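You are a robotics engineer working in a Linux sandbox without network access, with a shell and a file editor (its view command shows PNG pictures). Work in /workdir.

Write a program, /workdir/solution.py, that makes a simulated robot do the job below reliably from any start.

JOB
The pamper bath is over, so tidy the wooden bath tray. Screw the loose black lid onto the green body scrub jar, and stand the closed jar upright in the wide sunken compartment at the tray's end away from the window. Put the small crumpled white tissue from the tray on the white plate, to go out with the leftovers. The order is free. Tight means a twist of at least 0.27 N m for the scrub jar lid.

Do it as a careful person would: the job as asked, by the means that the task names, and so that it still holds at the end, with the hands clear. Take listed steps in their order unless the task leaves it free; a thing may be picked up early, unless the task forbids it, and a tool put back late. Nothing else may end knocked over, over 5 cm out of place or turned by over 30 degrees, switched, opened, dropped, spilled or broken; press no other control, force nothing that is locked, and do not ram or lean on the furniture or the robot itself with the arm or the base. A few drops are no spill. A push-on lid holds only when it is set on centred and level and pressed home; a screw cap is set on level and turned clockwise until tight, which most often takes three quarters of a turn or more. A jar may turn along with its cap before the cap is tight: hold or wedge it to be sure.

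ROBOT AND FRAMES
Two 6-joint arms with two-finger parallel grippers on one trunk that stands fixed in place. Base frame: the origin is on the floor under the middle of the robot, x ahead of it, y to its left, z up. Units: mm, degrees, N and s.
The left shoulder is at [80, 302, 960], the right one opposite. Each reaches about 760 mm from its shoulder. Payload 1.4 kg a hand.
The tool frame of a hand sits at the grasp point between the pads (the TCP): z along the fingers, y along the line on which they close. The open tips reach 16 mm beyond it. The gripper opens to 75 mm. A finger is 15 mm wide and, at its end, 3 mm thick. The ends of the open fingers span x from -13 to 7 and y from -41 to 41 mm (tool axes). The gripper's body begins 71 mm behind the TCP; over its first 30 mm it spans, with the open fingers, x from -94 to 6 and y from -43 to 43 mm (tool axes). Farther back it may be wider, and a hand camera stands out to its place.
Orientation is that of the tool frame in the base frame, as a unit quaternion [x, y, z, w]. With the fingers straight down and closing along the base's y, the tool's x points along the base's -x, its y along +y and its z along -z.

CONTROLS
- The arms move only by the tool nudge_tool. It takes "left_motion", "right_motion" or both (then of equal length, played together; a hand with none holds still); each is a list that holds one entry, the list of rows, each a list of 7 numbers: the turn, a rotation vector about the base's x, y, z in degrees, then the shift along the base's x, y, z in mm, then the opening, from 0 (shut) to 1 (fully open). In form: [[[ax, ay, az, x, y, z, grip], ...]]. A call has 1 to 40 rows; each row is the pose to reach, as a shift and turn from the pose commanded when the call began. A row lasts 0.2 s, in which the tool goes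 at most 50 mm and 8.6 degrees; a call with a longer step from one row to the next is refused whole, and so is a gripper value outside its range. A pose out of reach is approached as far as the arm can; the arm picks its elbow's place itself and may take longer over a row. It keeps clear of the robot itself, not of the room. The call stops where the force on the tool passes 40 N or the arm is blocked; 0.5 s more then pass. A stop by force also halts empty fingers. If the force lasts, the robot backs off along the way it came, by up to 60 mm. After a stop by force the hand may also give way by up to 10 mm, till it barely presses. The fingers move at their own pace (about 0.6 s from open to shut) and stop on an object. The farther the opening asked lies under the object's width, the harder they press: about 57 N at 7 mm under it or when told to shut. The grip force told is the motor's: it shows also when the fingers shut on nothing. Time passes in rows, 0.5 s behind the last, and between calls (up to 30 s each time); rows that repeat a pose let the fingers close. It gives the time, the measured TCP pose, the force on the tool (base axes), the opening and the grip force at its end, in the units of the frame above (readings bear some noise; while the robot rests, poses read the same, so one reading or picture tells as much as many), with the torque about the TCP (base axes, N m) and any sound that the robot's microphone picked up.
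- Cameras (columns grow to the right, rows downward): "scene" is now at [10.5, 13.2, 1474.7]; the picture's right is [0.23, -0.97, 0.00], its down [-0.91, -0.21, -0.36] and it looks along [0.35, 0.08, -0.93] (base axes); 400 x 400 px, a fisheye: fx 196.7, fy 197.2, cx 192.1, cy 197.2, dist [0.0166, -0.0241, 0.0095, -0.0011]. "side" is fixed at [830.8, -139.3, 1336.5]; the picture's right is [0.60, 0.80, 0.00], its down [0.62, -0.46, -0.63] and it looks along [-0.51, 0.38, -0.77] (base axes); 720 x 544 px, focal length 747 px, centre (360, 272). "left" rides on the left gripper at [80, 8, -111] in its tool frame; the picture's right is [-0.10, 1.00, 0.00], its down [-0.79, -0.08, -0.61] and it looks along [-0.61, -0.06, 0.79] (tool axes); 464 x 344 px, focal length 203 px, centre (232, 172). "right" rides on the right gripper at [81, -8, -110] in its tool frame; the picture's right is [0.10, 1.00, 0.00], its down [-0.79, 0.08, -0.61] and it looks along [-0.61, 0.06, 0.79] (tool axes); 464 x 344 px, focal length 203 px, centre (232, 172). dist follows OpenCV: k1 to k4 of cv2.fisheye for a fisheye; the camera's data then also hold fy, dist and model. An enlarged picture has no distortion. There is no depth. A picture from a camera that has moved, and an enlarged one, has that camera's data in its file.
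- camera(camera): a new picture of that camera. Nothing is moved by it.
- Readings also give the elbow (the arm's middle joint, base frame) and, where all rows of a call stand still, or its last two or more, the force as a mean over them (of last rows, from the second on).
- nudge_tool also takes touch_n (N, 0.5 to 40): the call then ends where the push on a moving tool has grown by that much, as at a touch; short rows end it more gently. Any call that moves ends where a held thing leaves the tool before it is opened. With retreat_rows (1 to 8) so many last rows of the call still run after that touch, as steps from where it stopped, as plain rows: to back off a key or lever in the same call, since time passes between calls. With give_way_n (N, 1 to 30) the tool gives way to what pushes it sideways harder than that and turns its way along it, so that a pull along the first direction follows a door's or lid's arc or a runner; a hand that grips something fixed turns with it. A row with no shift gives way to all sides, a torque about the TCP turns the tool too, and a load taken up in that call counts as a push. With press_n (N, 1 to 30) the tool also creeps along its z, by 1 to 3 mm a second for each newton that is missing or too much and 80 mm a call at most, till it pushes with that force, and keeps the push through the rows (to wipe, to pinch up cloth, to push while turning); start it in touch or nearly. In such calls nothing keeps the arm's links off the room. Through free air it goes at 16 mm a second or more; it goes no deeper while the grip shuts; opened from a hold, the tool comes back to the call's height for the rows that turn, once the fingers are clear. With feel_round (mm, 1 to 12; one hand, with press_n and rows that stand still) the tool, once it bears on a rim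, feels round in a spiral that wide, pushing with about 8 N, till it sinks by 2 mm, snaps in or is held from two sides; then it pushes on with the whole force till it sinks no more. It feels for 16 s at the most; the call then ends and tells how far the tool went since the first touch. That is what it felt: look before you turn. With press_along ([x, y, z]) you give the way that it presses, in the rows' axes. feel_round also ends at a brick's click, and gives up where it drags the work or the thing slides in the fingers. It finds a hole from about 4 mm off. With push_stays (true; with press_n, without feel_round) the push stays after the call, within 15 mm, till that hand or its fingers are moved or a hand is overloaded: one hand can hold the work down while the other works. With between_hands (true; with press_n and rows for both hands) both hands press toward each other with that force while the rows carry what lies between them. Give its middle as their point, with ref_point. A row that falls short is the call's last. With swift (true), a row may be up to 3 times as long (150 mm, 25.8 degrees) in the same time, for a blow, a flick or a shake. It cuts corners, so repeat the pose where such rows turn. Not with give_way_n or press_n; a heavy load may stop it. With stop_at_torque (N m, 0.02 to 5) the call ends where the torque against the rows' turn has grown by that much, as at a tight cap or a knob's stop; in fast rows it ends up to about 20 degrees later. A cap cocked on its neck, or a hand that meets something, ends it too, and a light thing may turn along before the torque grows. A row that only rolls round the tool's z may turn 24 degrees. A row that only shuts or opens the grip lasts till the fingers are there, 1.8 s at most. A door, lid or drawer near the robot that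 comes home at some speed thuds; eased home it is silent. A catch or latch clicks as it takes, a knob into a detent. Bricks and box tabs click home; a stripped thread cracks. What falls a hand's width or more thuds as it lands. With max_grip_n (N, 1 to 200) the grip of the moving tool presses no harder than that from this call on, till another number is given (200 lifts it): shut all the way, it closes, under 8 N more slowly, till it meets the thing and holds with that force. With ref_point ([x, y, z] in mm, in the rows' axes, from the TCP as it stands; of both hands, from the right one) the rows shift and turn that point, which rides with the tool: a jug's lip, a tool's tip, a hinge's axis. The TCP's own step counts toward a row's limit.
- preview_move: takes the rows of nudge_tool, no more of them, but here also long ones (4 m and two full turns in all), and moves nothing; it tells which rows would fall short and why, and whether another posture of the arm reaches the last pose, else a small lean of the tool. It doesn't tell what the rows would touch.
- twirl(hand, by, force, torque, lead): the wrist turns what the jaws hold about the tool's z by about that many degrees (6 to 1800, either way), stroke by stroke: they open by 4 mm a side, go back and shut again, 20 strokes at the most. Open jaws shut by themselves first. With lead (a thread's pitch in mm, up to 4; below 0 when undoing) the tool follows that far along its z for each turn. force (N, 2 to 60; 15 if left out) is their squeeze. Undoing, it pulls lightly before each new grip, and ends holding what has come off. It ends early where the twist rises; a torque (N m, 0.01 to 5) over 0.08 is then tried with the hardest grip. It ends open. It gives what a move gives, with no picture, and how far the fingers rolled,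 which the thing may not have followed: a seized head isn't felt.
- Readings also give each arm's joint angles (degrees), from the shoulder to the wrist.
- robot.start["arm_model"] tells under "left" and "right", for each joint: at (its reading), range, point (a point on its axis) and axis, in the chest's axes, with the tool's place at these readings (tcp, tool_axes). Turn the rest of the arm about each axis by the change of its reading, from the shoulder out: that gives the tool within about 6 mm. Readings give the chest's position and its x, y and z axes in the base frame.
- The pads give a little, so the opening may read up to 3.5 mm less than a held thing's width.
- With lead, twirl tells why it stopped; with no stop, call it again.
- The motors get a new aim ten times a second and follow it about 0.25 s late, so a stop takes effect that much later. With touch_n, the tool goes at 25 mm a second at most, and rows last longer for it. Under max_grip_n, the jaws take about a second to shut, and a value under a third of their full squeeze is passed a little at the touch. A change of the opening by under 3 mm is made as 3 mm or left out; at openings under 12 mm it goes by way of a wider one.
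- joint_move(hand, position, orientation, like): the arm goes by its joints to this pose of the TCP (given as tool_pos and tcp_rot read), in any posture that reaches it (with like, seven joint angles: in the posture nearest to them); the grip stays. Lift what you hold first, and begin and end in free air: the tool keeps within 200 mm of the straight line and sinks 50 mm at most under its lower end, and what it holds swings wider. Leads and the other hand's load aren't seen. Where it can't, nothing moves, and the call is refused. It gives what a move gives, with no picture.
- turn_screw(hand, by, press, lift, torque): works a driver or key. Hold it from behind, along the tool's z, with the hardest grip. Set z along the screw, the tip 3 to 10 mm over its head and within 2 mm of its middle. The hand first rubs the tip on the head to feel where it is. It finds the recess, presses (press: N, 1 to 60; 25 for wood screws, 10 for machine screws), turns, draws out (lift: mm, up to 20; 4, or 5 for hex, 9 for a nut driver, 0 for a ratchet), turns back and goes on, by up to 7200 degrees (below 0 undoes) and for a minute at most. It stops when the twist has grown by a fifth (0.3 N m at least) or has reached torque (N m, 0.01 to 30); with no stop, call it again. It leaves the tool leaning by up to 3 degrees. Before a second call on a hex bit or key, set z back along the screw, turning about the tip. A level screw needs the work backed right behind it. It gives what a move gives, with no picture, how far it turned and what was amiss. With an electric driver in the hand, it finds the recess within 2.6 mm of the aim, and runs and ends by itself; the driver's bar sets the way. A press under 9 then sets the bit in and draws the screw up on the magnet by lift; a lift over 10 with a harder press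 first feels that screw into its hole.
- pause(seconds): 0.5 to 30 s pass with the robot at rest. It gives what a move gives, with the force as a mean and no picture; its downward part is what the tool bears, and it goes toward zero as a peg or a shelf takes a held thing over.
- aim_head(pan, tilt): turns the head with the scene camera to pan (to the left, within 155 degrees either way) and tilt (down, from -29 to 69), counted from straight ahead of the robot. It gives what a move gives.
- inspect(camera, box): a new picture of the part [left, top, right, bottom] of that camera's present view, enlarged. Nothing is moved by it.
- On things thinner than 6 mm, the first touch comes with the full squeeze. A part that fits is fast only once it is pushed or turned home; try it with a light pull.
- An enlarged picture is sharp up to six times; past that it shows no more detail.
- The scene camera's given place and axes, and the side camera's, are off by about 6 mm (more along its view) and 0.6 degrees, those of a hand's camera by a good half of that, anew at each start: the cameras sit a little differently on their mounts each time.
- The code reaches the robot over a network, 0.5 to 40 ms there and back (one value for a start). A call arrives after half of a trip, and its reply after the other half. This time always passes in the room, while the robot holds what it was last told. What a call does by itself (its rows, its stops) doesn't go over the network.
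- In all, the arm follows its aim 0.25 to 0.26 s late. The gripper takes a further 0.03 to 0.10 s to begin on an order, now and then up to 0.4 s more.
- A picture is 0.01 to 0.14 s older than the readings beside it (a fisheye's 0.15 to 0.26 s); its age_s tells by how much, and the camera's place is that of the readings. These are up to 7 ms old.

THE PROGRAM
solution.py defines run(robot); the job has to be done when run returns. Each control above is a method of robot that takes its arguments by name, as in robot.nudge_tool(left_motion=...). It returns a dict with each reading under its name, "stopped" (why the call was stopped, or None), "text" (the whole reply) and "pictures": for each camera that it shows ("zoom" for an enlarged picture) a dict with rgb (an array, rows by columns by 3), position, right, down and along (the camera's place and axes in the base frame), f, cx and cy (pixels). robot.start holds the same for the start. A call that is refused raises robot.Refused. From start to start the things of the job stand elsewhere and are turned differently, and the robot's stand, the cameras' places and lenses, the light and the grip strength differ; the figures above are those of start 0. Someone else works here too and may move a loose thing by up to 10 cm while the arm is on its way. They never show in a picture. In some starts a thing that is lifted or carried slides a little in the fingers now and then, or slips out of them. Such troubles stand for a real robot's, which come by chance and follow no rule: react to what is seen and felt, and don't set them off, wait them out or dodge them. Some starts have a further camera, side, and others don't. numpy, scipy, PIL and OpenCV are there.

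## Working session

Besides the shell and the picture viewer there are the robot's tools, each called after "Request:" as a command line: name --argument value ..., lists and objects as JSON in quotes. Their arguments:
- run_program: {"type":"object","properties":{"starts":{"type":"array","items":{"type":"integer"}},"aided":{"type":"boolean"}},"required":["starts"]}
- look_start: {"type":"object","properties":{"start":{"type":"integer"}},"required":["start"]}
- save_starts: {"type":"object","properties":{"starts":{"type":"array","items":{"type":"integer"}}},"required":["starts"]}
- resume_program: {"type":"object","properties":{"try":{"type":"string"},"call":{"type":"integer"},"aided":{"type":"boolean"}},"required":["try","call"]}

Start 0 reads:
time_s: 0.0
left_tool_pos: [333.1, 329.2, 848.6]
left_tcp_rot: [0.005, 1.0, -0.004, -0.007]
left_ft_force: [-0.1, 0.1, 0.2]
left_ft_torque: [-0.01, 0.01, 0.01]
left_grip_width: 75.0
left_grip_force: 0.0
left_joint angles: [-5.3, 18.0, 0.0, 114.9, 47.9, 89.6, -6.0]
left_elbow: [161.0, 309.2, 1211.0]
right_tool_pos: [332.5, -2.4, 847.0]
right_tcp_rot: [-0.002, 1.0, 0.005, -0.003]
right_ft_force: [0.2, 0.0, 0.0]
right_ft_torque: [0.01, 0.03, 0.0]
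right_grip_width: 75.0
right_grip_force: 0.0
right_joint angles: [43.0, 40.7, 0.0, 79.8, 59.2, 89.4, 42.8]
right_elbow: [200.9, -168.8, 1159.8]
chest position: [-0.1, 0.0, 960.1]
chest axes: [[1.0, 0.0, 0.0], [0.0, 1.0, 0.0], [0.0, 0.0, 1.0]]
head pan, tilt: [13.2, 68.8]
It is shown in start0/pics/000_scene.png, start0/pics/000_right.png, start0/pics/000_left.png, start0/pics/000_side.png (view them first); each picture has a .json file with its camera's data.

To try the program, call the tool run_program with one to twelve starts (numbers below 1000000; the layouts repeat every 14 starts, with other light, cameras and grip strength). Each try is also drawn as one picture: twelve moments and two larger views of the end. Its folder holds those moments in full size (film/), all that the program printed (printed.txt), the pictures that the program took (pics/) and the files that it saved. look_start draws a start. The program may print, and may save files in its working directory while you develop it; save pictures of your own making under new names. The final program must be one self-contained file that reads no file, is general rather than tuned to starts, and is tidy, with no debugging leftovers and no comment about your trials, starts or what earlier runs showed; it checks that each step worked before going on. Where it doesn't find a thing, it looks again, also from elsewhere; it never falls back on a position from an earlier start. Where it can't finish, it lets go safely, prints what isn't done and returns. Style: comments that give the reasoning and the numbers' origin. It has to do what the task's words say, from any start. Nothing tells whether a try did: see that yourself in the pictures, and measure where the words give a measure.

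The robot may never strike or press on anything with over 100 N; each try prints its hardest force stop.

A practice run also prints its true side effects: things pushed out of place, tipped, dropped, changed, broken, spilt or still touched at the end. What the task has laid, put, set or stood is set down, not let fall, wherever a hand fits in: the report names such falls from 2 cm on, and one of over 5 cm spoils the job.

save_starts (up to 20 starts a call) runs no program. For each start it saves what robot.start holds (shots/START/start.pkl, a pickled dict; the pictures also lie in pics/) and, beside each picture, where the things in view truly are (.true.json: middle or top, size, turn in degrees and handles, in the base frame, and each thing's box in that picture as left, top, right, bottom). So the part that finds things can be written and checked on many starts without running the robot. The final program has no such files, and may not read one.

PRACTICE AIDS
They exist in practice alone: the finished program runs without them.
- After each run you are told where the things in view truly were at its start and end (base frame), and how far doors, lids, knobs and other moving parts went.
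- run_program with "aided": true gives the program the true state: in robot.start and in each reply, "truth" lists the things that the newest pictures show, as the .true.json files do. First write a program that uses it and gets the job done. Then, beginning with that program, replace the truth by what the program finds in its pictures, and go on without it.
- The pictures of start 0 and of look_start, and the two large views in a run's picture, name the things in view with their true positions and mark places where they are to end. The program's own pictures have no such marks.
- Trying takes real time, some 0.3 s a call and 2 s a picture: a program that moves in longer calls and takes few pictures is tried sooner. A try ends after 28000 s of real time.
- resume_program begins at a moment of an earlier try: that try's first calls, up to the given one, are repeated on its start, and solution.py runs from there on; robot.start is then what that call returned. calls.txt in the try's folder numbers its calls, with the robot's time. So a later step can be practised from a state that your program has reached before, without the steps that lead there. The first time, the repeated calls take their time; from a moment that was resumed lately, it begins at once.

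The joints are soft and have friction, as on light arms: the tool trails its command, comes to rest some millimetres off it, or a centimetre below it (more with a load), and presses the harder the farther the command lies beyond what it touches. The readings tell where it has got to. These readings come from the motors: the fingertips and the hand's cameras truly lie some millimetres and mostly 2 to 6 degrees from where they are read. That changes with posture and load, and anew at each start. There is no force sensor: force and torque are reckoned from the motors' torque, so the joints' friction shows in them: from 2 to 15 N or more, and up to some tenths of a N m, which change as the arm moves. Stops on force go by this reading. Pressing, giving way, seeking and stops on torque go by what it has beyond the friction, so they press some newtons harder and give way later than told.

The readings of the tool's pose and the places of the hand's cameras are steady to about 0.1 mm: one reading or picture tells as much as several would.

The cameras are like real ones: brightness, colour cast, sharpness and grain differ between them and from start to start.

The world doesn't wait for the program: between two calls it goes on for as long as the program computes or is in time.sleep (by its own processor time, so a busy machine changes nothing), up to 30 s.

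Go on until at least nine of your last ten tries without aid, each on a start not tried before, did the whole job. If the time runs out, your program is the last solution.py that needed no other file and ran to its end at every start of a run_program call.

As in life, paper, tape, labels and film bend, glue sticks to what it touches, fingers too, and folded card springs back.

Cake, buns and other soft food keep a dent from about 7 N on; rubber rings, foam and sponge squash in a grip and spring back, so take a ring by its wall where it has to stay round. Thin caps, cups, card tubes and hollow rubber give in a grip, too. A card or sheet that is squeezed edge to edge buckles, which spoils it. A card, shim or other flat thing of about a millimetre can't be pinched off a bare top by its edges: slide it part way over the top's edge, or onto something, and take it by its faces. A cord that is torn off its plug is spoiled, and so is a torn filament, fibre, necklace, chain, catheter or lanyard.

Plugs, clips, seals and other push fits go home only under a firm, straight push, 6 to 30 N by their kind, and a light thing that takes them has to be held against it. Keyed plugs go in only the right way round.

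```bash
cd /workdir; ls -laR . | head -50; cat start0/pics/*.json; nproc; free -g; python3 -c "import cv2, scipy, numpy; print(cv2.__version__, scipy.__version__, numpy.__version__)"; python3 --version
```

```text
.:
total 16
drwxr-xr-x  4 agent agent 4096 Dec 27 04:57 .
drwxr-xr-x 22 root  root  4096 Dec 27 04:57 ..
drwxr-xr-x  2 agent agent 4096 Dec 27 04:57 pics
drwxr-xr-x  3 agent agent 4096 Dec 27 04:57 start0

./pics:
total 8
drwxr-xr-x 2 agent agent 4096 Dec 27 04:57 .
drwxr-xr-x 4 agent agent 4096 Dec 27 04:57 ..

./start0:
total 12
drwxr-xr-x 3 agent agent 4096 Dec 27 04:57 .
drwxr-xr-x 4 agent agent 4096 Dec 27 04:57 ..
drwxr-xr-x 2 agent agent 4096 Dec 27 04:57 pics

./start0/pics:
total 1220
drwxr-xr-x 2 agent agent   4096 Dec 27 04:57 .
drwxr-xr-x 3 agent agent   4096 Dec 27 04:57 ..
-rw-r--r-- 1 agent agent    197 Jan  1  1970 000_left.json
-rw-r--r-- 1 agent agent 261590 Jan  1  1970 000_left.png
-rw-r--r-- 1 agent agent    195 Jan  1  1970 000_right.json
-rw-r--r-- 1 agent agent 215294 Jan  1  1970 000_right.png
-rw-r--r-- 1 agent agent    270 Jan  1  1970 000_scene.json
-rw-r--r-- 1 agent agent 232590 Jan  1  1970 000_scene.png
-rw-r--r-- 1 agent agent    196 Jan  1  1970 000_side.json
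-rw-r--r-- 1 agent agent 509345 Jan  1  1970 000_side.png
{"position": [255.8, 338.7, 960.3], "right": [0.1078, 0.9942, -0.0091], "down": [0.7945, -0.0806, 0.6018], "along": [0.5976, -0.0721, -0.7986], "f": 203.2, "cx": 232.0, "cy": 172.0, "age_s": 0.029}{"position": [252.1, -11.9, 958.6], "right": [-0.1021, 0.9947, 0.0116], "down": [0.7892, 0.0739, 0.6098], "along": [0.6057, 0.0715, -0.7925], "f": 203.2, "cx": 232.0, "cy": 172.0, "age_s": 0.024}{"position": [10.5, 13.2, 1474.7], "right": [0.2276, -0.9738, 0.0], "down": [-0.9076, -0.2121, -0.3624], "along": [0.3528, 0.0825, -0.932], "f": 196.7, "cx": 192.1, "cy": 197.2, "fy": 197.2, "dist": [0.0166, -0.0241, 0.0095, -0.0011], "model": "fisheye", "age_s": 0.241}{"position": [830.8, -139.3, 1336.5], "right": [0.5976, 0.8018, 0.0], "down": [0.6209, -0.4628, -0.6327], "along": [-0.5073, 0.3781, -0.7744], "f": 747.3, "cx": 360.0, "cy": 272.0, "age_s": 0.015}2
               total        used        free      shared  buff/cache   available
Mem:               3           0           3           0           0           3
Swap:              0           0           0
4.12.0 1.16.1 2.3.5
Python 3.13.15
```

View /workdir/start0/pics/000_scene.png

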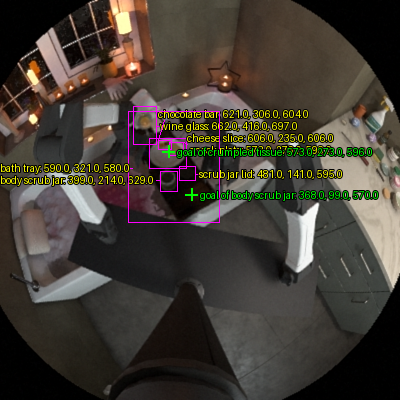

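View /workdir/start0/pics/000_side.png

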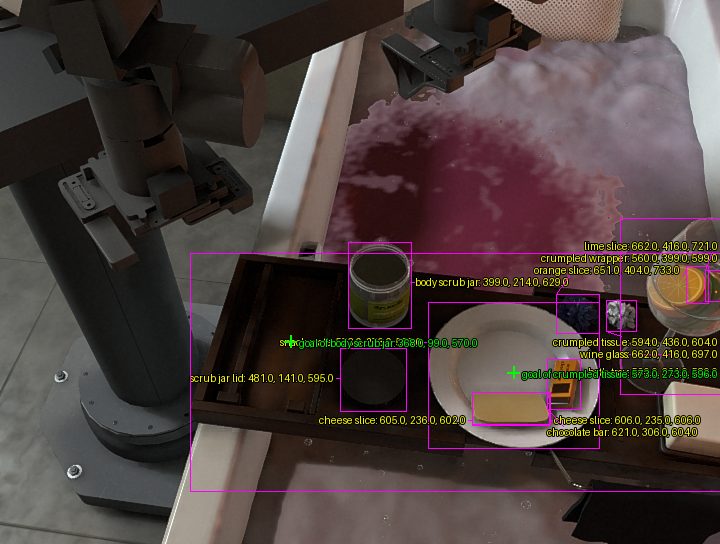

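View /workdir/start0/pics/000_left.png

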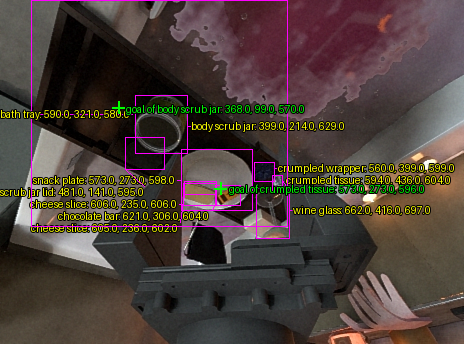

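View /workdir/start0/pics/000_right.png

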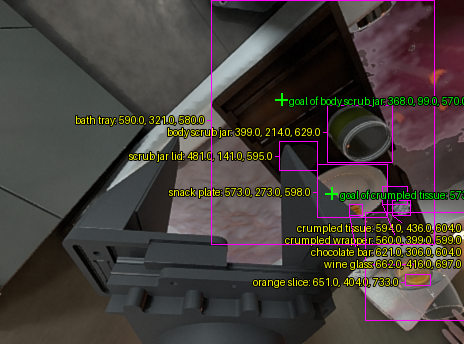

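Request:
save_starts --starts '[0,1,2,3,4,5,6,7,8,9,10,11,12,13,14,15,16,17,18,19]'

```text
shots/0: start.pkl, pics/000_scene.true.json, pics/000_right.true.json, pics/000_left.true.json, pics/000_side.true.json
shots/1: start.pkl, pics/000_scene.true.json, pics/000_right.true.json, pics/000_left.true.json, pics/000_side.true.json
shots/2: start.pkl, pics/000_scene.true.json, pics/000_right.true.json, pics/000_left.true.json, pics/000_side.true.json
shots/3: start.pkl, pics/000_scene.true.json, pics/000_right.true.json, pics/000_left.true.json, pics/000_side.true.json
shots/4: start.pkl, pics/000_scene.true.json, pics/000_right.true.json, pics/000_left.true.json, pics/000_side.true.json
shots/5: start.pkl, pics/000_scene.true.json, pics/000_right.true.json, pics/000_left.true.json, pics/000_side.true.json
shots/6: start.pkl, pics/000_scene.true.json, pics/000_right.true.json, pics/000_left.true.json, pics/000_side.true.json
shots/7: start.pkl, pics/000_scene.true.json, pics/000_right.true.json, pics/000_left.true.json, pics/000_side.true.json
shots/8: start.pkl, pics/000_scene.true.json, pics/000_right.true.json, pics/000_left.true.json, pics/000_side.true.json
shots/9: start.pkl, pics/000_scene.true.json, pics/000_right.true.json, pics/000_left.true.json, pics/000_side.true.json
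shots/10: start.pkl, pics/000_scene.true.json, pics/000_right.true.json, pics/000_left.true.json, pics/000_side.true.json
shots/11: start.pkl, pics/000_scene.true.json, pics/000_right.true.json, pics/000_left.true.json, pics/000_side.true.json
shots/12: start.pkl, pics/000_scene.true.json, pics/000_right.true.json, pics/000_left.true.json, pics/000_side.true.json
shots/13: start.pkl, pics/000_scene.true.json, pics/000_right.true.json, pics/000_left.true.json, pics/000_side.true.json
shots/14: start.pkl, pics/000_scene.true.json, pics/000_right.true.json, pics/000_left.true.json, pics/000_side.true.json
shots/15: start.pkl, pics/000_scene.true.json, pics/000_right.true.json, pics/000_left.true.json, pics/000_side.true.json
shots/16: start.pkl, pics/000_scene.true.json, pics/000_right.true.json, pics/000_left.true.json, pics/000_side.true.json
shots/17: start.pkl, pics/000_scene.true.json, pics/000_right.true.json, pics/000_left.true.json, pics/000_side.true.json
shots/18: start.pkl, pics/000_scene.true.json, pics/000_right.true.json, pics/000_left.true.json, pics/000_side.true.json
shots/19: start.pkl, pics/000_scene.true.json, pics/000_right.true.json, pics/000_left.true.json, pics/000_side.true.json
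```

```bash
cd /workdir; ls shots/0 shots/0/pics; cat shots/0/pics/000_side.true.json; echo; cat shots/0/pics/000_scene.true.json; python3 -c "
import pickle
s=pickle.load(open('shots/0/start.pkl','rb'))
for k,v in s.items():
    if k=='pictures':
        for c,p in v.items(): print(c,{a:(b if a!='rgb' else b.shape) for a,b in p.items()})
    else: print(k,repr(v))
"
```

```text
shots/0:
pics
start.pkl

shots/0/pics:
000_left.json
000_left.png
000_left.true.json
000_right.json
000_right.png
000_right.true.json
000_scene.json
000_scene.png
000_scene.true.json
000_side.json
000_side.png
000_side.true.json
{"time_s": 0.0, "things": [{"name": "body scrub jar", "centre": [399.0, 214.0, 629.0], "size": [74.0, 72.0, 82.0], "yaw": -152.0, "tilt": 0, "foot_top_z": [588.0, 670.0], "box": [348, 242, 411, 328]}, {"name": "bath tray's end compartment", "top": [368.0, 99.0, 570.0], "size": [170.0, 72.0], "yaw": -45.0}, {"name": "crumpled tissue", "centre": [594.0, 436.0, 604.0], "size": [42.0, 30.0, 32.0], "yaw": -15.0, "tilt": 0, "foot_top_z": [588.0, 620.0], "box": [606, 300, 636, 331]}, {"name": "snack plate", "centre": [573.0, 273.0, 598.0], "size": [194.0, 194.0, 21.0], "yaw": -45.0, "tilt": 0, "foot_top_z": [588.0, 609.0], "box": [428, 302, 599, 448]}, {"name": "scrub jar lid", "centre": [481.0, 141.0, 595.0], "size": [75.0, 75.0, 14.0], "yaw": -45.0, "tilt": 0, "foot_top_z": [588.0, 602.0], "box": [340, 348, 406, 411]}, {"name": "crumpled wrapper", "centre": [560.0, 399.0, 599.0], "size": [58.0, 50.0, 22.0], "yaw": -35.0, "tilt": 0, "foot_top_z": [588.0, 610.0], "box": [556, 294, 599, 333]}, {"name": "orange slice", "centre": [651.0, 404.0, 733.0], "size": [54.0, 54.0, 10.0], "yaw": -52.0, "tilt": 32, "foot_top_z": [713.0, 754.0], "box": [686, 266, 708, 303]}, {"name": "wine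 glass", "centre": [662.0, 416.0, 697.0], "size": [94.0, 92.0, 218.0], "yaw": -45.0, "tilt": 0, "foot_top_z": [588.0, 806.0], "box": [620, 218, 720, 394]}, {"name": "lime slice", "centre": [662.0, 416.0, 721.0], "size": [64.0, 64.0, 10.0], "yaw": -50.0, "tilt": 55, "foot_top_z": [688.0, 755.0], "box": [705, 270, 720, 301]}, {"name": "cheese slice", "centre": [606.0, 235.0, 606.0], "size": [45.0, 84.0, 4.0], "yaw": -33.0, "tilt": 14, "foot_top_z": [597.0, 616.0], "box": [472, 392, 550, 424]}, {"name": "chocolate bar", "centre": [621.0, 306.0, 604.0], "size": [62.0, 26.0, 11.0], "yaw": -56.0, "tilt": 31, "foot_top_z": [593.0, 616.0], "box": [547, 359, 580, 409]}, {"name": "cheese slice", "centre": [605.0, 236.0, 602.0], "size": [45.0, 84.0, 4.0], "yaw": -38.0, "tilt": 14, "foot_top_z": [593.0, 610.0], "box": [472, 392, 549, 425]}, {"name": "bath tray", "centre": [590.0, 321.0, 580.0], "size": [234.0, 804.0, 40.0], "yaw": -45.0, "tilt": 0, "foot_top_z": [560.0, 600.0], "box": [190, 253, 720, 491]}]}
{"time_s": 0.0, "things": [{"name": "body scrub jar", "centre": [399.0, 214.0, 629.0], "size": [74.0, 72.0, 82.0], "yaw": -152.0, "tilt": 0, "foot_top_z": [588.0, 670.0], "box": [160, 171, 177, 191]}, {"name": "bath tray's end compartment", "top": [368.0, 99.0, 570.0], "size": [170.0, 72.0], "yaw": -45.0}, {"name": "crumpled tissue", "centre": [594.0, 436.0, 604.0], "size": [42.0, 30.0, 32.0], "yaw": -15.0, "tilt": 0, "foot_top_z": [588.0, 620.0]}, {"name": "snack plate", "centre": [573.0, 273.0, 598.0], "size": [194.0, 194.0, 21.0], "yaw": -45.0, "tilt": 0, "foot_top_z": [588.0, 609.0], "box": [149, 138, 186, 168]}, {"name": "scrub jar lid", "centre": [481.0, 141.0, 595.0], "size": [75.0, 75.0, 14.0], "yaw": -45.0, "tilt": 0, "foot_top_z": [588.0, 602.0], "box": [179, 166, 195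, 180]}, {"name": "crumpled wrapper", "centre": [560.0, 399.0, 599.0], "size": [58.0, 50.0, 22.0], "yaw": -35.0, "tilt": 0, "foot_top_z": [588.0, 610.0]}, {"name": "orange slice", "centre": [651.0, 404.0, 733.0], "size": [54.0, 54.0, 10.0], "yaw": -52.0, "tilt": 32, "foot_top_z": [713.0, 754.0]}, {"name": "wine glass", "centre": [662.0, 416.0, 697.0], "size": [94.0, 92.0, 218.0], "yaw": -45.0, "tilt": 0, "foot_top_z": [588.0, 806.0], "box": [133, 106, 156, 144]}, {"name": "lime slice", "centre": [662.0, 416.0, 721.0], "size": [64.0, 64.0, 10.0], "yaw": -50.0, "tilt": 55, "foot_top_z": [688.0, 755.0]}, {"name": "cheese slice", "centre": [606.0, 235.0, 606.0], "size": [45.0, 84.0, 4.0], "yaw": -33.0, "tilt": 14, "foot_top_z": [597.0, 616.0], "box": [169, 142, 183, 155]}, {"name": "chocolate bar", "centre": [621.0, 306.0, 604.0], "size": [62.0, 26.0, 11.0], "yaw": -56.0, "tilt": 31, "foot_top_z": [593.0, 616.0], "box": [158, 140, 171, 149]}, {"name": "cheese slice", "centre": [605.0, 236.0, 602.0], "size": [45.0, 84.0, 4.0], "yaw": -38.0, "tilt": 14, "foot_top_z": [593.0, 610.0]}, {"name": "bath tray", "centre": [590.0, 321.0, 580.0], "size": [234.0, 804.0, 40.0], "yaw": -45.0, "tilt": 0, "foot_top_z": [560.0, 600.0], "box": [128, 111, 219, 222]}]}stopped None
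text 'time_s: 0.0\nleft_tool_pos: [333.1, 329.2, 848.6]\nleft_tcp_rot: [0.005, 1.0, -0.004, -0.007]\nleft_ft_force: [-0.1, 0.1, 0.2]\nleft_ft_torque: [-0.01, 0.01, 0.01]\nleft_grip_width: 75.0\nleft_grip_force: 0.0\nleft_joint angles: [-5.3, 18.0, 0.0, 114.9, 47.9, 89.6, -6.0]\nleft_elbow: [161.0, 309.2, 1211.0]\nright_tool_pos: [332.5, -2.4, 847.0]\nright_tcp_rot: [-0.002, 1.0, 0.005, -0.003]\nright_ft_force: [0.2, 0.0, 0.0]\nright_ft_torque: [0.01, 0.03, 0.0]\nright_grip_width: 75.0\nright_grip_force: 0.0\nright_joint angles: [43.0, 40.7, 0.0, 79.8, 59.2, 89.4, 42.8]\nright_elbow: [200.9, -168.8, 1159.8]\nchest position: [-0.1, 0.0, 960.1]\nchest axes: [[1.0, 0.0, 0.0], [0.0, 1.0, 0.0], [0.0, 0.0, 1.0]]\nhead pan, tilt: [13.2, 68.8]'
time_s 0.0
left_tool_pos [333.1, 329.2, 848.6]
left_tcp_rot [0.005, 1.0, -0.004, -0.007]
left_ft_force [-0.1, 0.1, 0.2]
left_ft_torque [-0.01, 0.01, 0.01]
left_grip_width 75.0
left_grip_force 0.0
left_joint angles [-5.3, 18.0, 0.0, 114.9, 47.9, 89.6, -6.0]
left_elbow [161.0, 309.2, 1211.0]
right_tool_pos [332.5, -2.4, 847.0]
right_tcp_rot [-0.002, 1.0, 0.005, -0.003]
right_ft_force [0.2, 0.0, 0.0]
right_ft_torque [0.01, 0.03, 0.0]
right_grip_width 75.0
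right_grip_force 0.0
right_joint angles [43.0, 40.7, 0.0, 79.8, 59.2, 89.4, 42.8]
right_elbow [200.9, -168.8, 1159.8]
chest position [-0.1, 0.0, 960.1]
chest axes [[1.0, 0.0, 0.0], [0.0, 1.0, 0.0], [0.0, 0.0, 1.0]]
head pan, tilt [13.2, 68.8]
scene {'position': array([  10.5,   13.2, 1474.7]), 'right': array([ 0.2276, -0.9738,  0.    ]), 'down': array([-0.9076, -0.2121, -0.3624]), 'along': array([ 0.3528,  0.0825, -0.932 ]), 'f': 196.7, 'cx': 192.1, 'cy': 197.2, 'fy': 197.2, 'dist': array([ 0.0166, -0.0241,  0.0095, -0.0011]), 'model': 'fisheye', 'age_s': 0.241, 'rgb': (400, 400, 3)}
right {'position': array([252.1, -11.9, 958.6]), 'right': array([-0.1021,  0.9947,  0.0116]), 'down': array([0.7892, 0.0739, 0.6098]), 'along': array([ 0.6057,  0.0715, -0.7925]), 'f': 203.2, 'cx': 232.0, 'cy': 172.0, 'age_s': 0.024, 'rgb': (344, 464, 3)}
left {'position': array([255.8, 338.7, 960.3]), 'right': array([ 0.1078,  0.9942, -0.0091]), 'down': array([ 0.7945, -0.0806,  0.6018]), 'along': array([ 0.5976, -0.0721, -0.7986]), 'f': 203.2, 'cx': 232.0, 'cy': 172.0, 'age_s': 0.029, 'rgb': (344, 464, 3)}
side {'position': array([ 830.8, -139.3, 1336.5]), 'right': array([0.5976, 0.8018, 0.    ]), 'down': array([ 0.6209, -0.4628, -0.6327]), 'along': array([-0.5073,  0.3781, -0.7744]), 'f': 747.3, 'cx': 360.0, 'cy': 272.0, 'age_s': 0.015, 'rgb': (544, 720, 3)}
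arm_model {'left': {'at': [-5.34, 17.99, 0.0, 114.93, 47.91, 89.63, -5.98], 'range': [[-148.0, 173.0], [-88.0, 118.0], [0.0, 0.0], [2.0, 175.0], [-88.0, 88.0], [2.0, 178.0], [-118.0, 118.0]], 'point': [[60.0, 300.0, -40.9], [79.9, 301.8, 0.0], [79.9, 301.8, 0.0], [161.1, 309.4, 251.1], [380.4, 329.9, 128.2], [418.7, 333.5, 53.7], [378.9, 329.6, 18.9]], 'axis': [[0.0, 0.0, -1.0], [-0.0931, 0.9957, 0.0], [0.0, 0.0, 0.0], [-0.0931, 0.9957, 0.0], [-0.0931, 0.9957, 0.0], [0.9956, 0.0931, -0.0145], [0.0138, 0.0077, 0.9999]], 'slides': [False, False, False, False, False, False, False], 'tcp': [333.1, 329.1, -111.4], 'tool_axes': [[-0.9998, 0.0112, 0.0137], [0.011, 0.9999, -0.0079], [-0.0138, -0.0077, -0.9999]]}, 'right': {'at': [43.04, 40.75, 0.0, 79.8, 59.21, 89.37, 42.83], 'range': [[-148.0, 173.0], [-88.0, 118.0], [0.0, 0.0], [2.0, 175.0], [-88.0, 88.0], [2.0, 178.0], [-118.0, 118.0]], 'point': [[60.0, -300.0, -40.9], [74.6, -286.3, 0.0], [74.6, -286.3, 0.0], [200.5, -168.7, 200.0], [377.0, -3.9, 127.2], [406.2, 23.2, 53.3], [377.1, -3.3, 17.9]], 'axis': [[0.0, 0.0, 1.0], [-0.6825, 0.7309, 0.0], [0.0, 0.0, 0.0], [-0.6825, 0.7309, 0.0], [-0.6825, 0.7309, 0.0], [-0.7309, -0.6825, -0.0042], [-0.0045, 0.0109, -0.9999]], 'slides': [False, False, False, False, False, False, False], 'tcp': [332.5, -2.1, -112.9], 'tool_axes': [[-1.0, -0.0037, 0.0045], [-0.0036, 0.9999, 0.0109], [-0.0045, 0.0109, -0.9999]]}}
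```

```bash
cd /workdir; cat > tools_truth.py <<'E'
import json,glob,pickle,numpy as np
def truth(s):
    T={}
    for f in glob.glob(f'shots/{s}/pics/*.true.json'):
        for t in json.load(open(f))['things']:
            T.setdefault(t['name'],t)
    return T
if __name__=='__main__':
  for s in range(20):
    T=truth(s); st=pickle.load(open(f'shots/{s}/start.pkl','rb'))
    print('---',s,list(st['pictures']),st['left_tool_pos'],st['right_tool_pos'],st['head pan, tilt'],st['chest position'])
    tr=T['bath tray']; c=np.array(tr['centre']); a=np.radians(tr['yaw'])
    R=np.array([[np.cos(a),np.sin(a)],[-np.sin(a),np.cos(a)]])
    for n,t in sorted(T.items()):
        if n in('orange slice','lime slice'): continue
        p=np.array(t.get('centre',t.get('top')))
        print(f"   {n:28s}",p,t['size'],t['yaw'],t.get('tilt'),' tray',np.round(R@(p-c)[:2]))
E
python3 tools_truth.py
```

```text
--- 0 ['scene', 'right', 'left', 'side'] [333.1, 329.2, 848.6] [332.5, -2.4, 847.0] [13.2, 68.8] [-0.1, 0.0, 960.1]
   bath tray                    [590. 321. 580.] [234.0, 804.0, 40.0] -45.0 0  tray [0. 0.]
   bath tray's end compartment  [368.  99. 570.] [170.0, 72.0] -45.0 None  tray [  -0. -314.]
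   body scrub jar               [399. 214. 629.] [74.0, 72.0, 82.0] -152.0 0  tray [ -59. -211.]
   cheese slice                 [606. 235. 606.] [45.0, 84.0, 4.0] -33.0 14  tray [ 72. -49.]
   chocolate bar                [621. 306. 604.] [62.0, 26.0, 11.0] -56.0 31  tray [33. 11.]
   crumpled tissue              [594. 436. 604.] [42.0, 30.0, 32.0] -15.0 0  tray [-78.  84.]
   crumpled wrapper             [560. 399. 599.] [58.0, 50.0, 22.0] -35.0 0  tray [-76.  34.]
   scrub jar lid                [481. 141. 595.] [75.0, 75.0, 14.0] -45.0 0  tray [  50. -204.]
   snack plate                  [573. 273. 598.] [194.0, 194.0, 21.0] -45.0 0  tray [ 22. -46.]
   wine glass                   [662. 416. 697.] [94.0, 92.0, 218.0] -45.0 0  tray [-16. 118.]
--- 1 ['scene', 'right', 'left', 'side'] [322.7, 448.4, 814.8] [334.5, -9.5, 823.7] [52.2, 58.3] [0.0, -0.1, 960.2]
   bath tray                    [590. 321. 580.] [234.0, 804.0, 40.0] -45.0 0  tray [0. 0.]
   bath tray's end compartment  [368.  99. 570.] [170.0, 72.0] -45.0 None  tray [  -0. -314.]
   body scrub jar               [399. 194. 629.] [74.0, 72.0, 82.0] -128.0 0  tray [ -45. -225.]
   cheese slice                 [606. 235. 606.] [45.0, 84.0, 4.0] -33.0 14  tray [ 72. -49.]
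   chocolate bar                [621. 306. 604.] [62.0, 26.0, 11.0] -56.0 31  tray [33. 11.]
   crumpled tissue              [594. 436. 604.] [42.0, 30.0, 32.0] -15.0 0  tray [-78.  84.]
   crumpled wrapper             [560. 399. 599.] [58.0, 50.0, 22.0] -35.0 0  tray [-76.  34.]
   scrub jar lid                [481. 141. 595.] [75.0, 75.0, 14.0] -45.0 0  tray [  50. -204.]
   snack plate                  [573. 273. 598.] [194.0, 194.0, 21.0] -45.0 0  tray [ 22. -46.]
   wine glass                   [662. 416. 697.] [94.0, 92.0, 218.0] -45.0 0  tray [-16. 118.]
--- 2 ['scene', 'right', 'left', 'side'] [285.1, 379.6, 819.9] [271.6, 20.4, 900.0] [-1.4, 62.7] [0.0, -0.0, 960.2]
   bath tray                    [590. 321. 580.] [234.0, 804.0, 40.0] -45.0 0  tray [0. 0.]
   bath tray's end compartment  [368.  99. 570.] [170.0, 72.0] -45.0 None  tray [  -0. -314.]
   body scrub jar               [387. 204. 629.] [74.0, 72.0, 82.0] 30.0 0  tray [ -61. -226.]
   cheese slice                 [606. 235. 606.] [45.0, 84.0, 4.0] -33.0 14  tray [ 72. -49.]
   chocolate bar                [621. 306. 604.] [62.0, 26.0, 11.0] -56.0 31  tray [33. 11.]
   crumpled tissue              [594. 436. 604.] [42.0, 30.0, 32.0] -15.0 0  tray [-78.  84.]
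   crumpled wrapper             [560. 399. 599.] [58.0, 50.0, 22.0] -35.0 0  tray [-76.  34.]
   scrub jar lid                [481. 142. 595.] [75.0, 75.0, 14.0] -45.0 0  tray [  49. -204.]
   snack plate                  [573. 273. 598.] [194.0, 194.0, 21.0] -45.0 0  tray [ 22. -46.]
   wine glass                   [662. 416. 697.] [94.0, 92.0, 218.0] -45.0 0  tray [-16. 118.]
--- 3 ['scene', 'right', 'left', 'side'] [358.6, 406.2, 898.2] [271.2, 13.9, 856.4] [10.6, 60.8] [-0.0, 0.2, 960.3]
   bath tray                    [625. 286. 580.] [234.0, 804.0, 40.0] -45.0 0  tray [0. 0.]
   bath tray's end compartment  [403.  64. 570.] [170.0, 72.0] -45.0 None  tray [  -0. -314.]
   body scrub jar               [448. 166. 629.] [74.0, 72.0, 82.0] -51.0 0  tray [ -40. -210.]
   chocolate bar                [656. 270. 604.] [62.0, 26.0, 11.0] -56.0 31  tray [33. 11.]
   crumpled tissue              [629. 400. 604.] [42.0, 30.0, 32.0] -15.0 0  tray [-78.  83.]
   crumpled wrapper             [595. 363. 599.] [58.0, 50.0, 22.0] -35.0 0  tray [-76.  33.]
   scrub jar lid                [516. 106. 595.] [75.0, 75.0, 14.0] -45.0 0  tray [  50. -204.]
   snack plate                  [608. 238. 598.] [194.0, 194.0, 21.0] -45.0 0  tray [ 22. -46.]
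   wine glass                   [697. 380. 697.] [94.0, 92.0, 218.0] -45.0 0  tray [-16. 117.]
--- 4 ['scene', 'right', 'left', 'side'] [386.4, 311.0, 853.7] [331.9, -20.5, 814.3] [16.1, 68.8] [-0.0, -0.1, 960.1]
   bath tray                    [625. 286. 580.] [234.0, 804.0, 40.0] -45.0 0  tray [0. 0.]
   bath tray's end compartment  [403.  64. 570.] [170.0, 72.0] -45.0 None  tray [  -0. -314.]
   body scrub jar               [424. 167. 629.] [74.0, 72.0, 82.0] -65.0 0  tray [ -58. -226.]
   cheese slice                 [642. 200. 606.] [45.0, 84.0, 4.0] -33.0 14  tray [ 73. -49.]
   chocolate bar                [656. 270. 604.] [62.0, 26.0, 11.0] -56.0 31  tray [33. 11.]
   crumpled tissue              [629. 400. 604.] [42.0, 30.0, 32.0] -15.0 0  tray [-78.  83.]
   crumpled wrapper             [595. 363. 599.] [58.0, 50.0, 22.0] -35.0 0  tray [-76.  33.]
   scrub jar lid                [516. 106. 595.] [75.0, 75.0, 14.0] -45.0 0  tray [  50. -204.]
   snack plate                  [608. 238. 598.] [194.0, 194.0, 21.0] -45.0 0  tray [ 22. -46.]
   wine glass                   [697. 380. 697.] [94.0, 92.0, 218.0] -45.0 0  tray [-16. 117.]
--- 5 ['scene', 'right', 'left', 'side'] [360.8, 269.4, 898.7] [331.3, -32.5, 868.4] [3.1, 48.0] [-0.0, -0.0, 960.1]Traceback (most recent call last):
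  File "/workdir/tools_truth.py", line 12, in <module>
    tr=T['bath tray']; c=np.array(tr['centre']); a=np.radians(tr['yaw'])
       ~^^^^^^^^^^^^^
KeyError: 'bath tray'
```

```bash
cd /workdir; cat > tools_truth.py <<'E'
import json,glob,pickle,numpy as np
def truth(s):
    T={}
    for f in glob.glob(f'shots/{s}/pics/*.true.json'):
        for t in json.load(open(f))['things']:
            T.setdefault(t['name'],t)
    return T
if __name__=='__main__':
  for s in range(5,20):
    T=truth(s); st=pickle.load(open(f'shots/{s}/start.pkl','rb'))
    print('---',s,list(st['pictures']),st['left_tool_pos'],st['right_tool_pos'],st['head pan, tilt'])
    tr=T["bath tray's end compartment"]; c=np.array(tr['top']); a=np.radians(tr['yaw'])
    R=np.array([[np.cos(a),np.sin(a)],[-np.sin(a),np.cos(a)]])
    for n,t in sorted(T.items()):
        if n in('orange slice','lime slice','cheese slice','chocolate bar','bath tray'): continue
        p=np.array(t.get('centre',t.get('top')))
        print(f"   {n[:12]:12s}",p,t['yaw'],' tray',np.round(R@(p-c)[:2]-[0,314]))
E
python3 tools_truth.py
python3 - <<'E'
import cv2,numpy as np
ims=[cv2.imread(f'/workdir/shots/{s}/pics/000_scene.png') for s in range(20)]
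g=np.vstack([np.hstack(ims[i*5:i*5+5]) for i in range(4)])
cv2.imwrite('/workdir/m_scene.png',g)
E
```

```text
--- 5 ['scene', 'right', 'left', 'side'] [360.8, 269.4, 898.7] [331.3, -32.5, 868.4] [3.1, 48.0]
   bath tray's  [438.  28. 570.] -45.0  tray [   0. -314.]
   body scrub j [466. 151. 629.] 169.0  tray [ -67. -207.]
   crumpled tis [665. 365. 604.] -15.0  tray [-78.  85.]
   crumpled wra [631. 328. 599.] -35.0  tray [-76.  35.]
   scrub jar li [552.  71. 595.] -45.0  tray [  50. -203.]
   snack plate  [643. 202. 598.] -45.0  tray [ 22. -46.]
   wine glass   [733. 345. 697.] -45.0  tray [-16. 119.]
--- 6 ['scene', 'right', 'left', 'side'] [389.1, 322.2, 908.0] [332.2, -26.8, 861.2] [21.1, 50.0]
   bath tray's  [438.  28. 570.] -45.0  tray [   0. -314.]
   body scrub j [486. 141. 629.] 140.0  tray [ -46. -200.]
   crumpled tis [665. 365. 604.] -15.0  tray [-78.  85.]
   crumpled wra [631. 328. 599.] -35.0  tray [-76.  35.]
   scrub jar li [552.  71. 595.] -45.0  tray [  50. -203.]
   snack plate  [643. 202. 598.] -45.0  tray [ 22. -46.]
   wine glass   [733. 345. 697.] -45.0  tray [-16. 119.]
--- 7 ['scene', 'right', 'left', 'side'] [333.5, 376.8, 877.5] [271.8, 28.0, 903.9] [16.0, 68.6]
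   bath tray's  [368.  99. 570.] -45.0  tray [   0. -314.]
   body scrub j [402. 207. 629.] -143.0  tray [ -52. -214.]
   crumpled tis [594. 436. 604.] -15.0  tray [-78.  84.]
   crumpled wra [560. 399. 599.] -35.0  tray [-76.  34.]
   scrub jar li [481. 141. 595.] -45.0  tray [  50. -204.]
   snack plate  [573. 273. 598.] -45.0  tray [ 22. -46.]
   wine glass   [662. 416. 697.] -45.0  tray [-16. 118.]
--- 8 ['scene', 'right', 'left', 'side'] [383.0, 372.5, 872.6] [273.1, 0.6, 903.0] [-0.6, 68.8]
   bath tray's  [403.  64. 570.] -45.0  tray [   0. -314.]
   body scrub j [456. 177. 629.] 50.0  tray [ -42. -197.]
   crumpled tis [629. 400. 604.] -15.0  tray [-78.  83.]
   crumpled wra [595. 363. 599.] -35.0  tray [-76.  33.]
   scrub jar li [516. 106. 595.] -45.0  tray [  50. -204.]
   snack plate  [608. 238. 598.] -45.0  tray [ 22. -46.]
   wine glass   [697. 380. 697.] -45.0  tray [-16. 117.]
--- 9 ['scene', 'right', 'left', 'side'] [361.4, 412.0, 861.5] [270.4, 14.8, 870.1] [60.7, 61.2]
   bath tray's  [368.  99. 570.] -45.0  tray [   0. -314.]
   body scrub j [399. 199. 629.] 70.0  tray [ -49. -221.]
   crumpled tis [594. 436. 604.] -15.0  tray [-78.  84.]
   crumpled wra [560. 399. 599.] -35.0  tray [-76.  34.]
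   scrub jar li [481. 141. 595.] -45.0  tray [  50. -204.]
   snack plate  [573. 273. 598.] -45.0  tray [ 22. -46.]
   wine glass   [662. 416. 697.] -45.0  tray [-16. 118.]
--- 10 ['scene', 'right', 'left', 'side'] [341.4, 269.9, 905.4] [330.2, -43.3, 890.1] [-2.4, 68.8]
   bath tray's  [438.  28. 570.] -45.0  tray [   0. -314.]
   body scrub j [468. 123. 629.] -49.0  tray [ -46. -226.]
   crumpled tis [665. 365. 604.] -15.0  tray [-78.  85.]
   crumpled wra [631. 328. 599.] -35.0  tray [-76.  35.]
   scrub jar li [552.  71. 595.] -45.0  tray [  50. -203.]
   snack plate  [643. 202. 598.] -45.0  tray [ 22. -46.]
   wine glass   [733. 345. 697.] -45.0  tray [-16. 119.]
--- 11 ['scene', 'right', 'left', 'side'] [333.2, 370.4, 828.0] [273.2, 8.8, 848.6] [33.4, 58.7]
   bath tray's  [403.  64. 570.] -45.0  tray [   0. -314.]
   body scrub j [417. 174. 629.] 61.0  tray [ -68. -226.]
   crumpled tis [629. 400. 604.] -15.0  tray [-78.  83.]
   crumpled wra [595. 363. 599.] -35.0  tray [-76.  33.]
   scrub jar li [516. 106. 595.] -45.0  tray [  50. -204.]
   snack plate  [608. 238. 598.] -45.0  tray [ 22. -46.]
   wine glass   [697. 380. 697.] -45.0  tray [-16. 117.]
--- 12 ['scene', 'right', 'left', 'side'] [410.6, 337.1, 862.8] [331.3, -30.1, 848.4] [43.1, 49.9]
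   bath tray's  [403.  64. 570.] -45.0  tray [   0. -314.]
   body scrub j [438. 153. 629.] -137.0  tray [ -38. -226.]
   crumpled tis [629. 400. 604.] -15.0  tray [-78.  83.]
   crumpled wra [595. 363. 599.] -35.0  tray [-76.  33.]
   scrub jar li [516. 106. 595.] -45.0  tray [  50. -204.]
   snack plate  [608. 238. 598.] -45.0  tray [ 22. -46.]
   wine glass   [697. 380. 697.] -45.0  tray [-16. 117.]
--- 13 ['scene', 'right', 'left', 'side'] [323.8, 418.1, 838.6] [271.8, 17.0, 857.4] [43.2, 67.6]
   bath tray's  [368.  99. 570.] -45.0  tray [   0. -314.]
   body scrub j [391. 204. 629.] 22.0  tray [ -58. -223.]
   crumpled tis [594. 436. 604.] -15.0  tray [-78.  84.]
   crumpled wra [560. 399. 599.] -35.0  tray [-76.  34.]
   scrub jar li [481. 141. 595.] -45.0  tray [  50. -204.]
   snack plate  [573. 273. 598.] -45.0  tray [ 22. -46.]
   wine glass   [662. 416. 697.] -45.0  tray [-16. 118.]
--- 14 ['scene', 'right', 'left', 'side'] [250.9, 345.8, 894.9] [332.4, -5.6, 854.8] [8.2, 68.8]
   bath tray's  [368.  99. 570.] -45.0  tray [   0. -314.]
   body scrub j [399. 214. 629.] -152.0  tray [ -59. -211.]
   crumpled tis [594. 436. 604.] -15.0  tray [-78.  84.]
   crumpled wra [560. 399. 599.] -35.0  tray [-76.  34.]
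   scrub jar li [481. 141. 595.] -45.0  tray [  50. -204.]
   snack plate  [573. 273. 598.] -45.0  tray [ 22. -46.]
--- 15 ['scene', 'right', 'left', 'side'] [335.6, 407.8, 899.4] [270.4, 32.2, 807.4] [-14.2, 68.8]
   bath tray's  [368.  99. 570.] -45.0  tray [   0. -314.]
   body scrub j [399. 194. 629.] -128.0  tray [ -45. -225.]
   crumpled tis [594. 436. 604.] -15.0  tray [-78.  84.]
   crumpled wra [560. 399. 599.] -35.0  tray [-76.  34.]
   scrub jar li [481. 141. 595.] -45.0  tray [  50. -204.]
   snack plate  [573. 273. 598.] -45.0  tray [ 22. -46.]
   wine glass   [662. 416. 697.] -45.0  tray [-16. 118.]
--- 16 ['scene', 'right', 'left', 'side'] [288.9, 386.0, 909.9] [271.1, 29.3, 814.2] [49.8, 50.5]
   bath tray's  [368.  99. 570.] -45.0  tray [   0. -314.]
   body scrub j [387. 204. 629.] 30.0  tray [ -61. -226.]
   crumpled tis [594. 436. 604.] -15.0  tray [-78.  84.]
   crumpled wra [560. 399. 599.] -35.0  tray [-76.  34.]
   scrub jar li [481. 142. 595.] -45.0  tray [  49. -204.]
   snack plate  [573. 273. 598.] -45.0  tray [ 22. -46.]
   wine glass   [662. 416. 697.] -45.0  tray [-16. 118.]
--- 17 ['scene', 'right', 'left', 'side'] [287.3, 310.0, 893.7] [332.5, -29.0, 809.5] [55.2, 54.0]
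   bath tray's  [403.  64. 570.] -45.0  tray [   0. -314.]
   body scrub j [448. 166. 629.] -51.0  tray [ -40. -210.]
   crumpled tis [629. 400. 604.] -15.0  tray [-78.  83.]
   crumpled wra [595. 363. 599.] -35.0  tray [-76.  33.]
   scrub jar li [516. 106. 595.] -45.0  tray [  50. -204.]
   snack plate  [608. 238. 598.] -45.0  tray [ 22. -46.]
   wine glass   [697. 380. 697.] -45.0  tray [-16. 117.]
--- 18 ['scene', 'right', 'left', 'side'] [380.8, 345.3, 816.3] [272.7, -20.4, 901.0] [40.1, 68.8]
   bath tray's  [403.  64. 570.] -45.0  tray [   0. -314.]
   body scrub j [424. 167. 629.] -65.0  tray [ -58. -226.]
   crumpled tis [629. 400. 604.] -15.0  tray [-78.  83.]
   crumpled wra [595. 363. 599.] -35.0  tray [-76.  33.]
   scrub jar li [516. 106. 595.] -45.0  tray [  50. -204.]
   snack plate  [608. 238. 598.] -45.0  tray [ 22. -46.]
   wine glass   [697. 380. 697.] -45.0  tray [-16. 117.]
--- 19 ['scene', 'right', 'left', 'side'] [404.8, 346.3, 823.3] [332.0, -27.6, 869.7] [52.8, 68.8]
   bath tray's  [438.  28. 570.] -45.0  tray [   0. -314.]
   body scrub j [466. 151. 629.] 169.0  tray [ -67. -207.]
   crumpled tis [665. 365. 604.] -15.0  tray [-78.  85.]
   crumpled wra [631. 328. 599.] -35.0  tray [-76.  35.]
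   scrub jar li [552.  71. 595.] -45.0  tray [  50. -203.]
   snack plate  [643. 202. 598.] -45.0  tray [ 22. -46.]
   wine glass   [733. 345. 697.] -45.0  tray [-16. 119.]
```

View /workdir/m_scene.png

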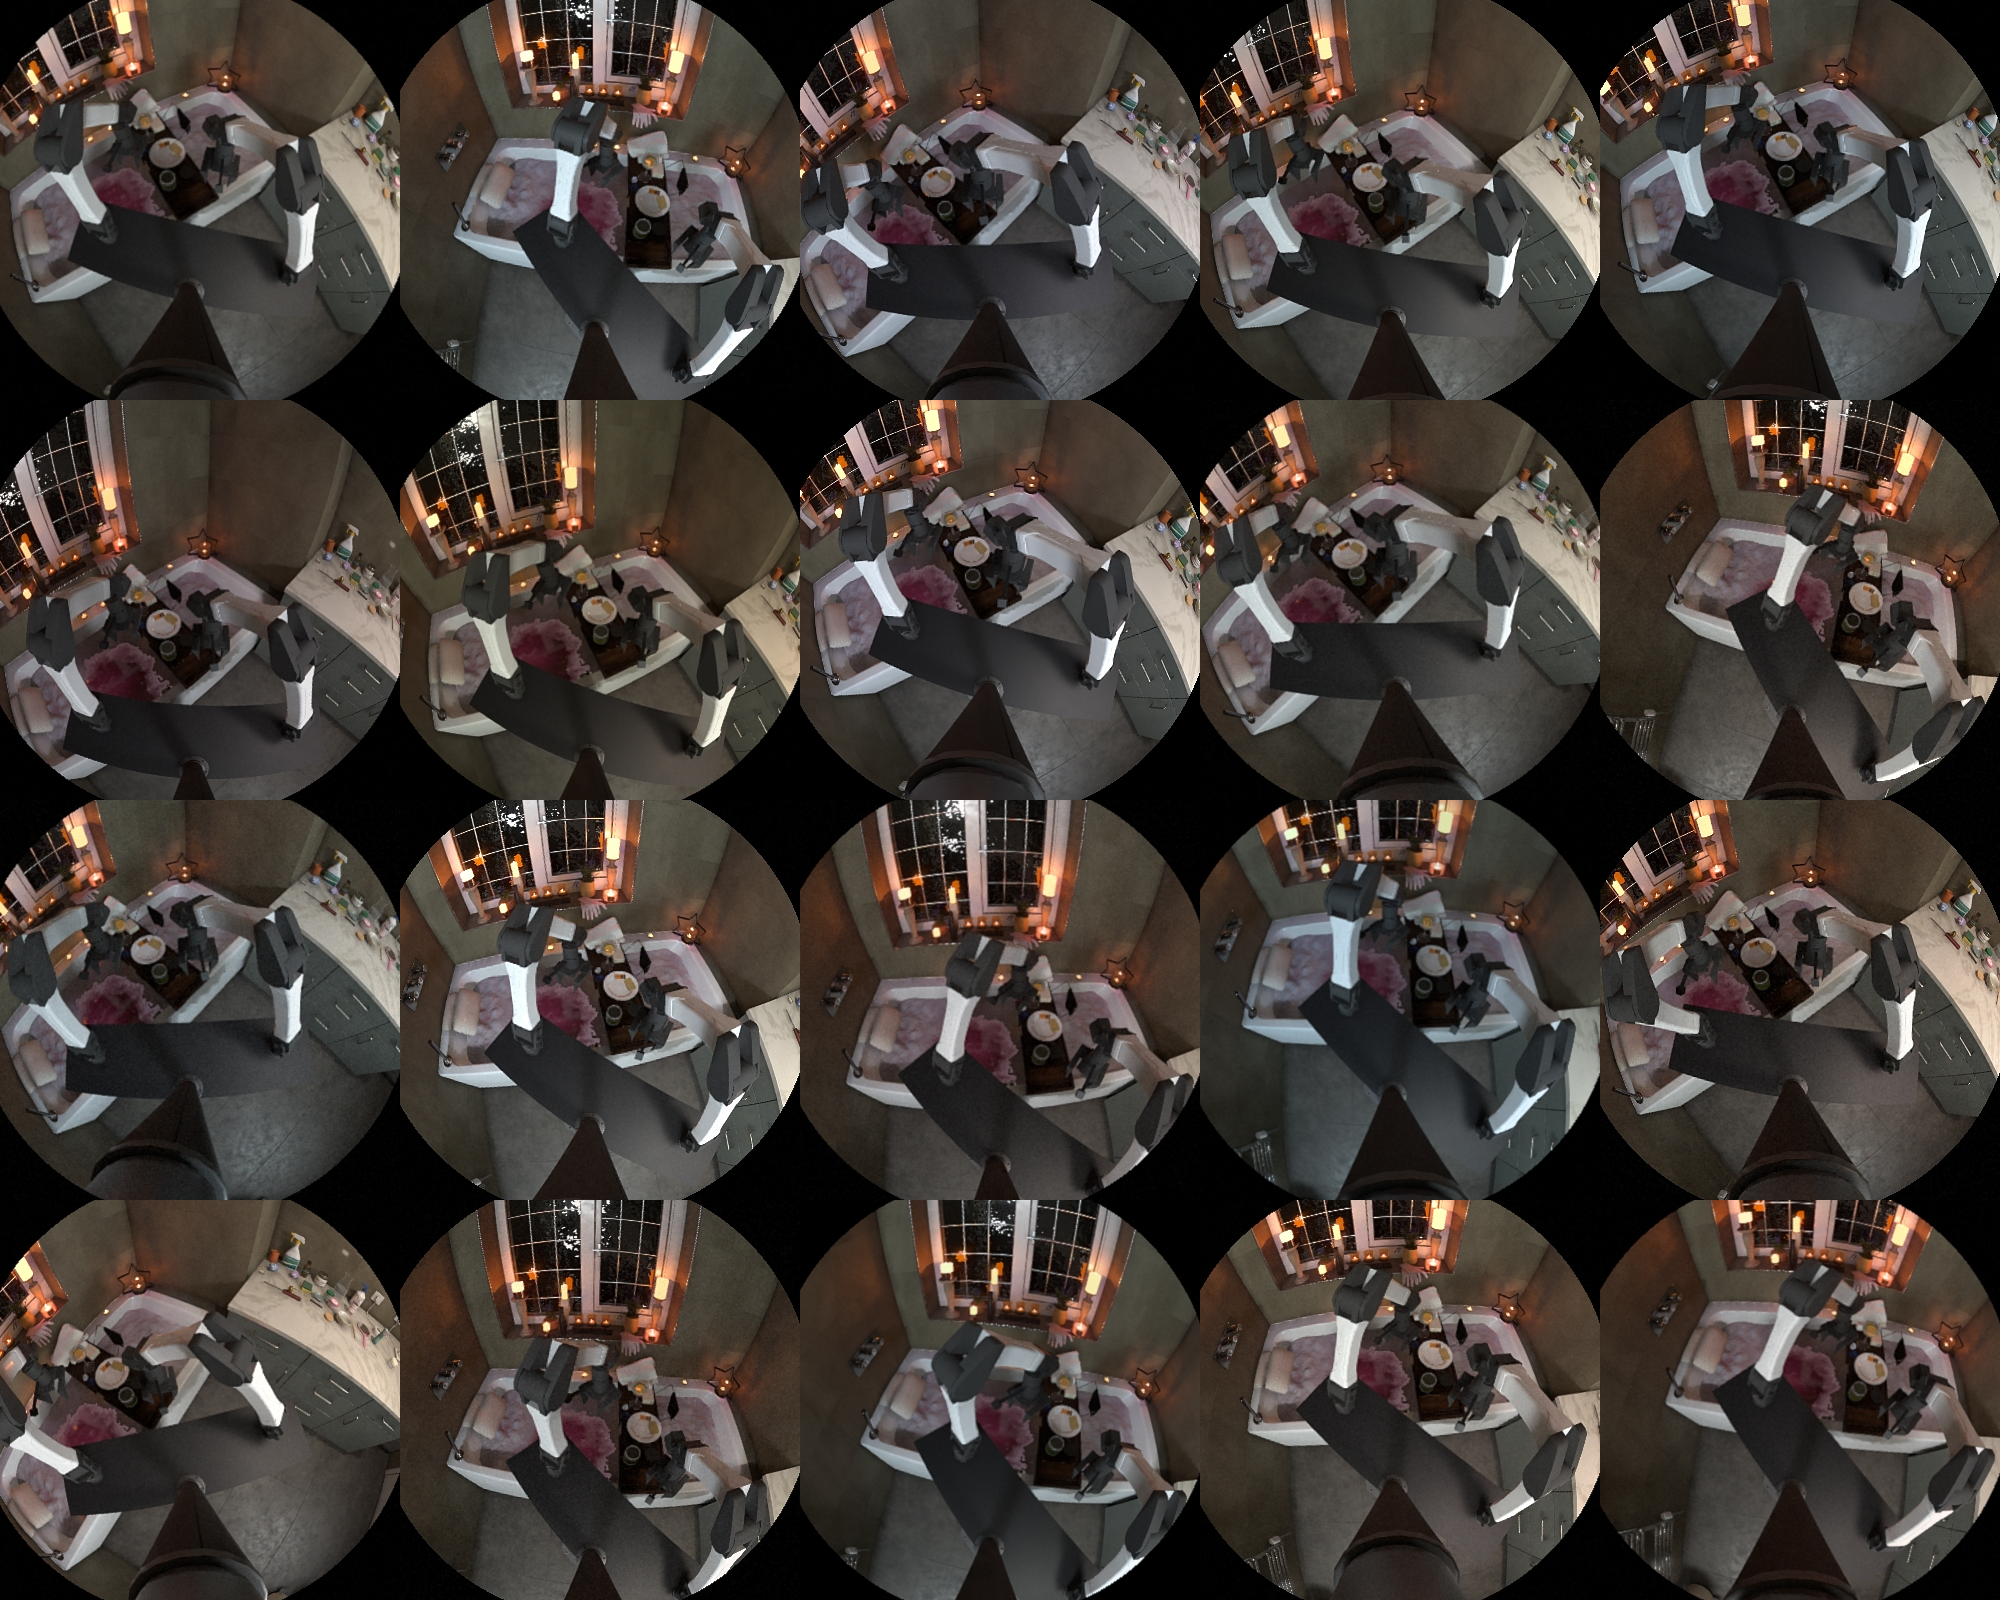

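```bash
cd /workdir; cat > solution.py <<'E'
import numpy as np, cv2
def run(robot):
    print([m for m in dir(robot) if not m.startswith('_')])
    print(robot.start.get('truth'))
    r=robot.inspect(camera='side',box=[180,230,440,430]); print(r['text'])
    r=robot.inspect(camera='side',box=[320,232,440,332])
    r=robot.inspect(camera='side',box=[315,335,435,425])
    r=robot.inspect(camera='side',box=[540,260,690,380])
    r=robot.inspect(camera='side',box=[400,180,720,520])
    r=robot.inspect(camera='scene',box=[110,90,240,230])
    p=r['pictures']['zoom']; print({k:(v if k!='rgb' else v.shape) for k,v in p.items()})
    r=robot.inspect(camera='left',box=[120,85,200,175])
    p=r['pictures']['zoom']; print({k:(v if k!='rgb' else v.shape) for k,v in p.items()})
    print(r.keys())
E
```

```text
(no output)
```

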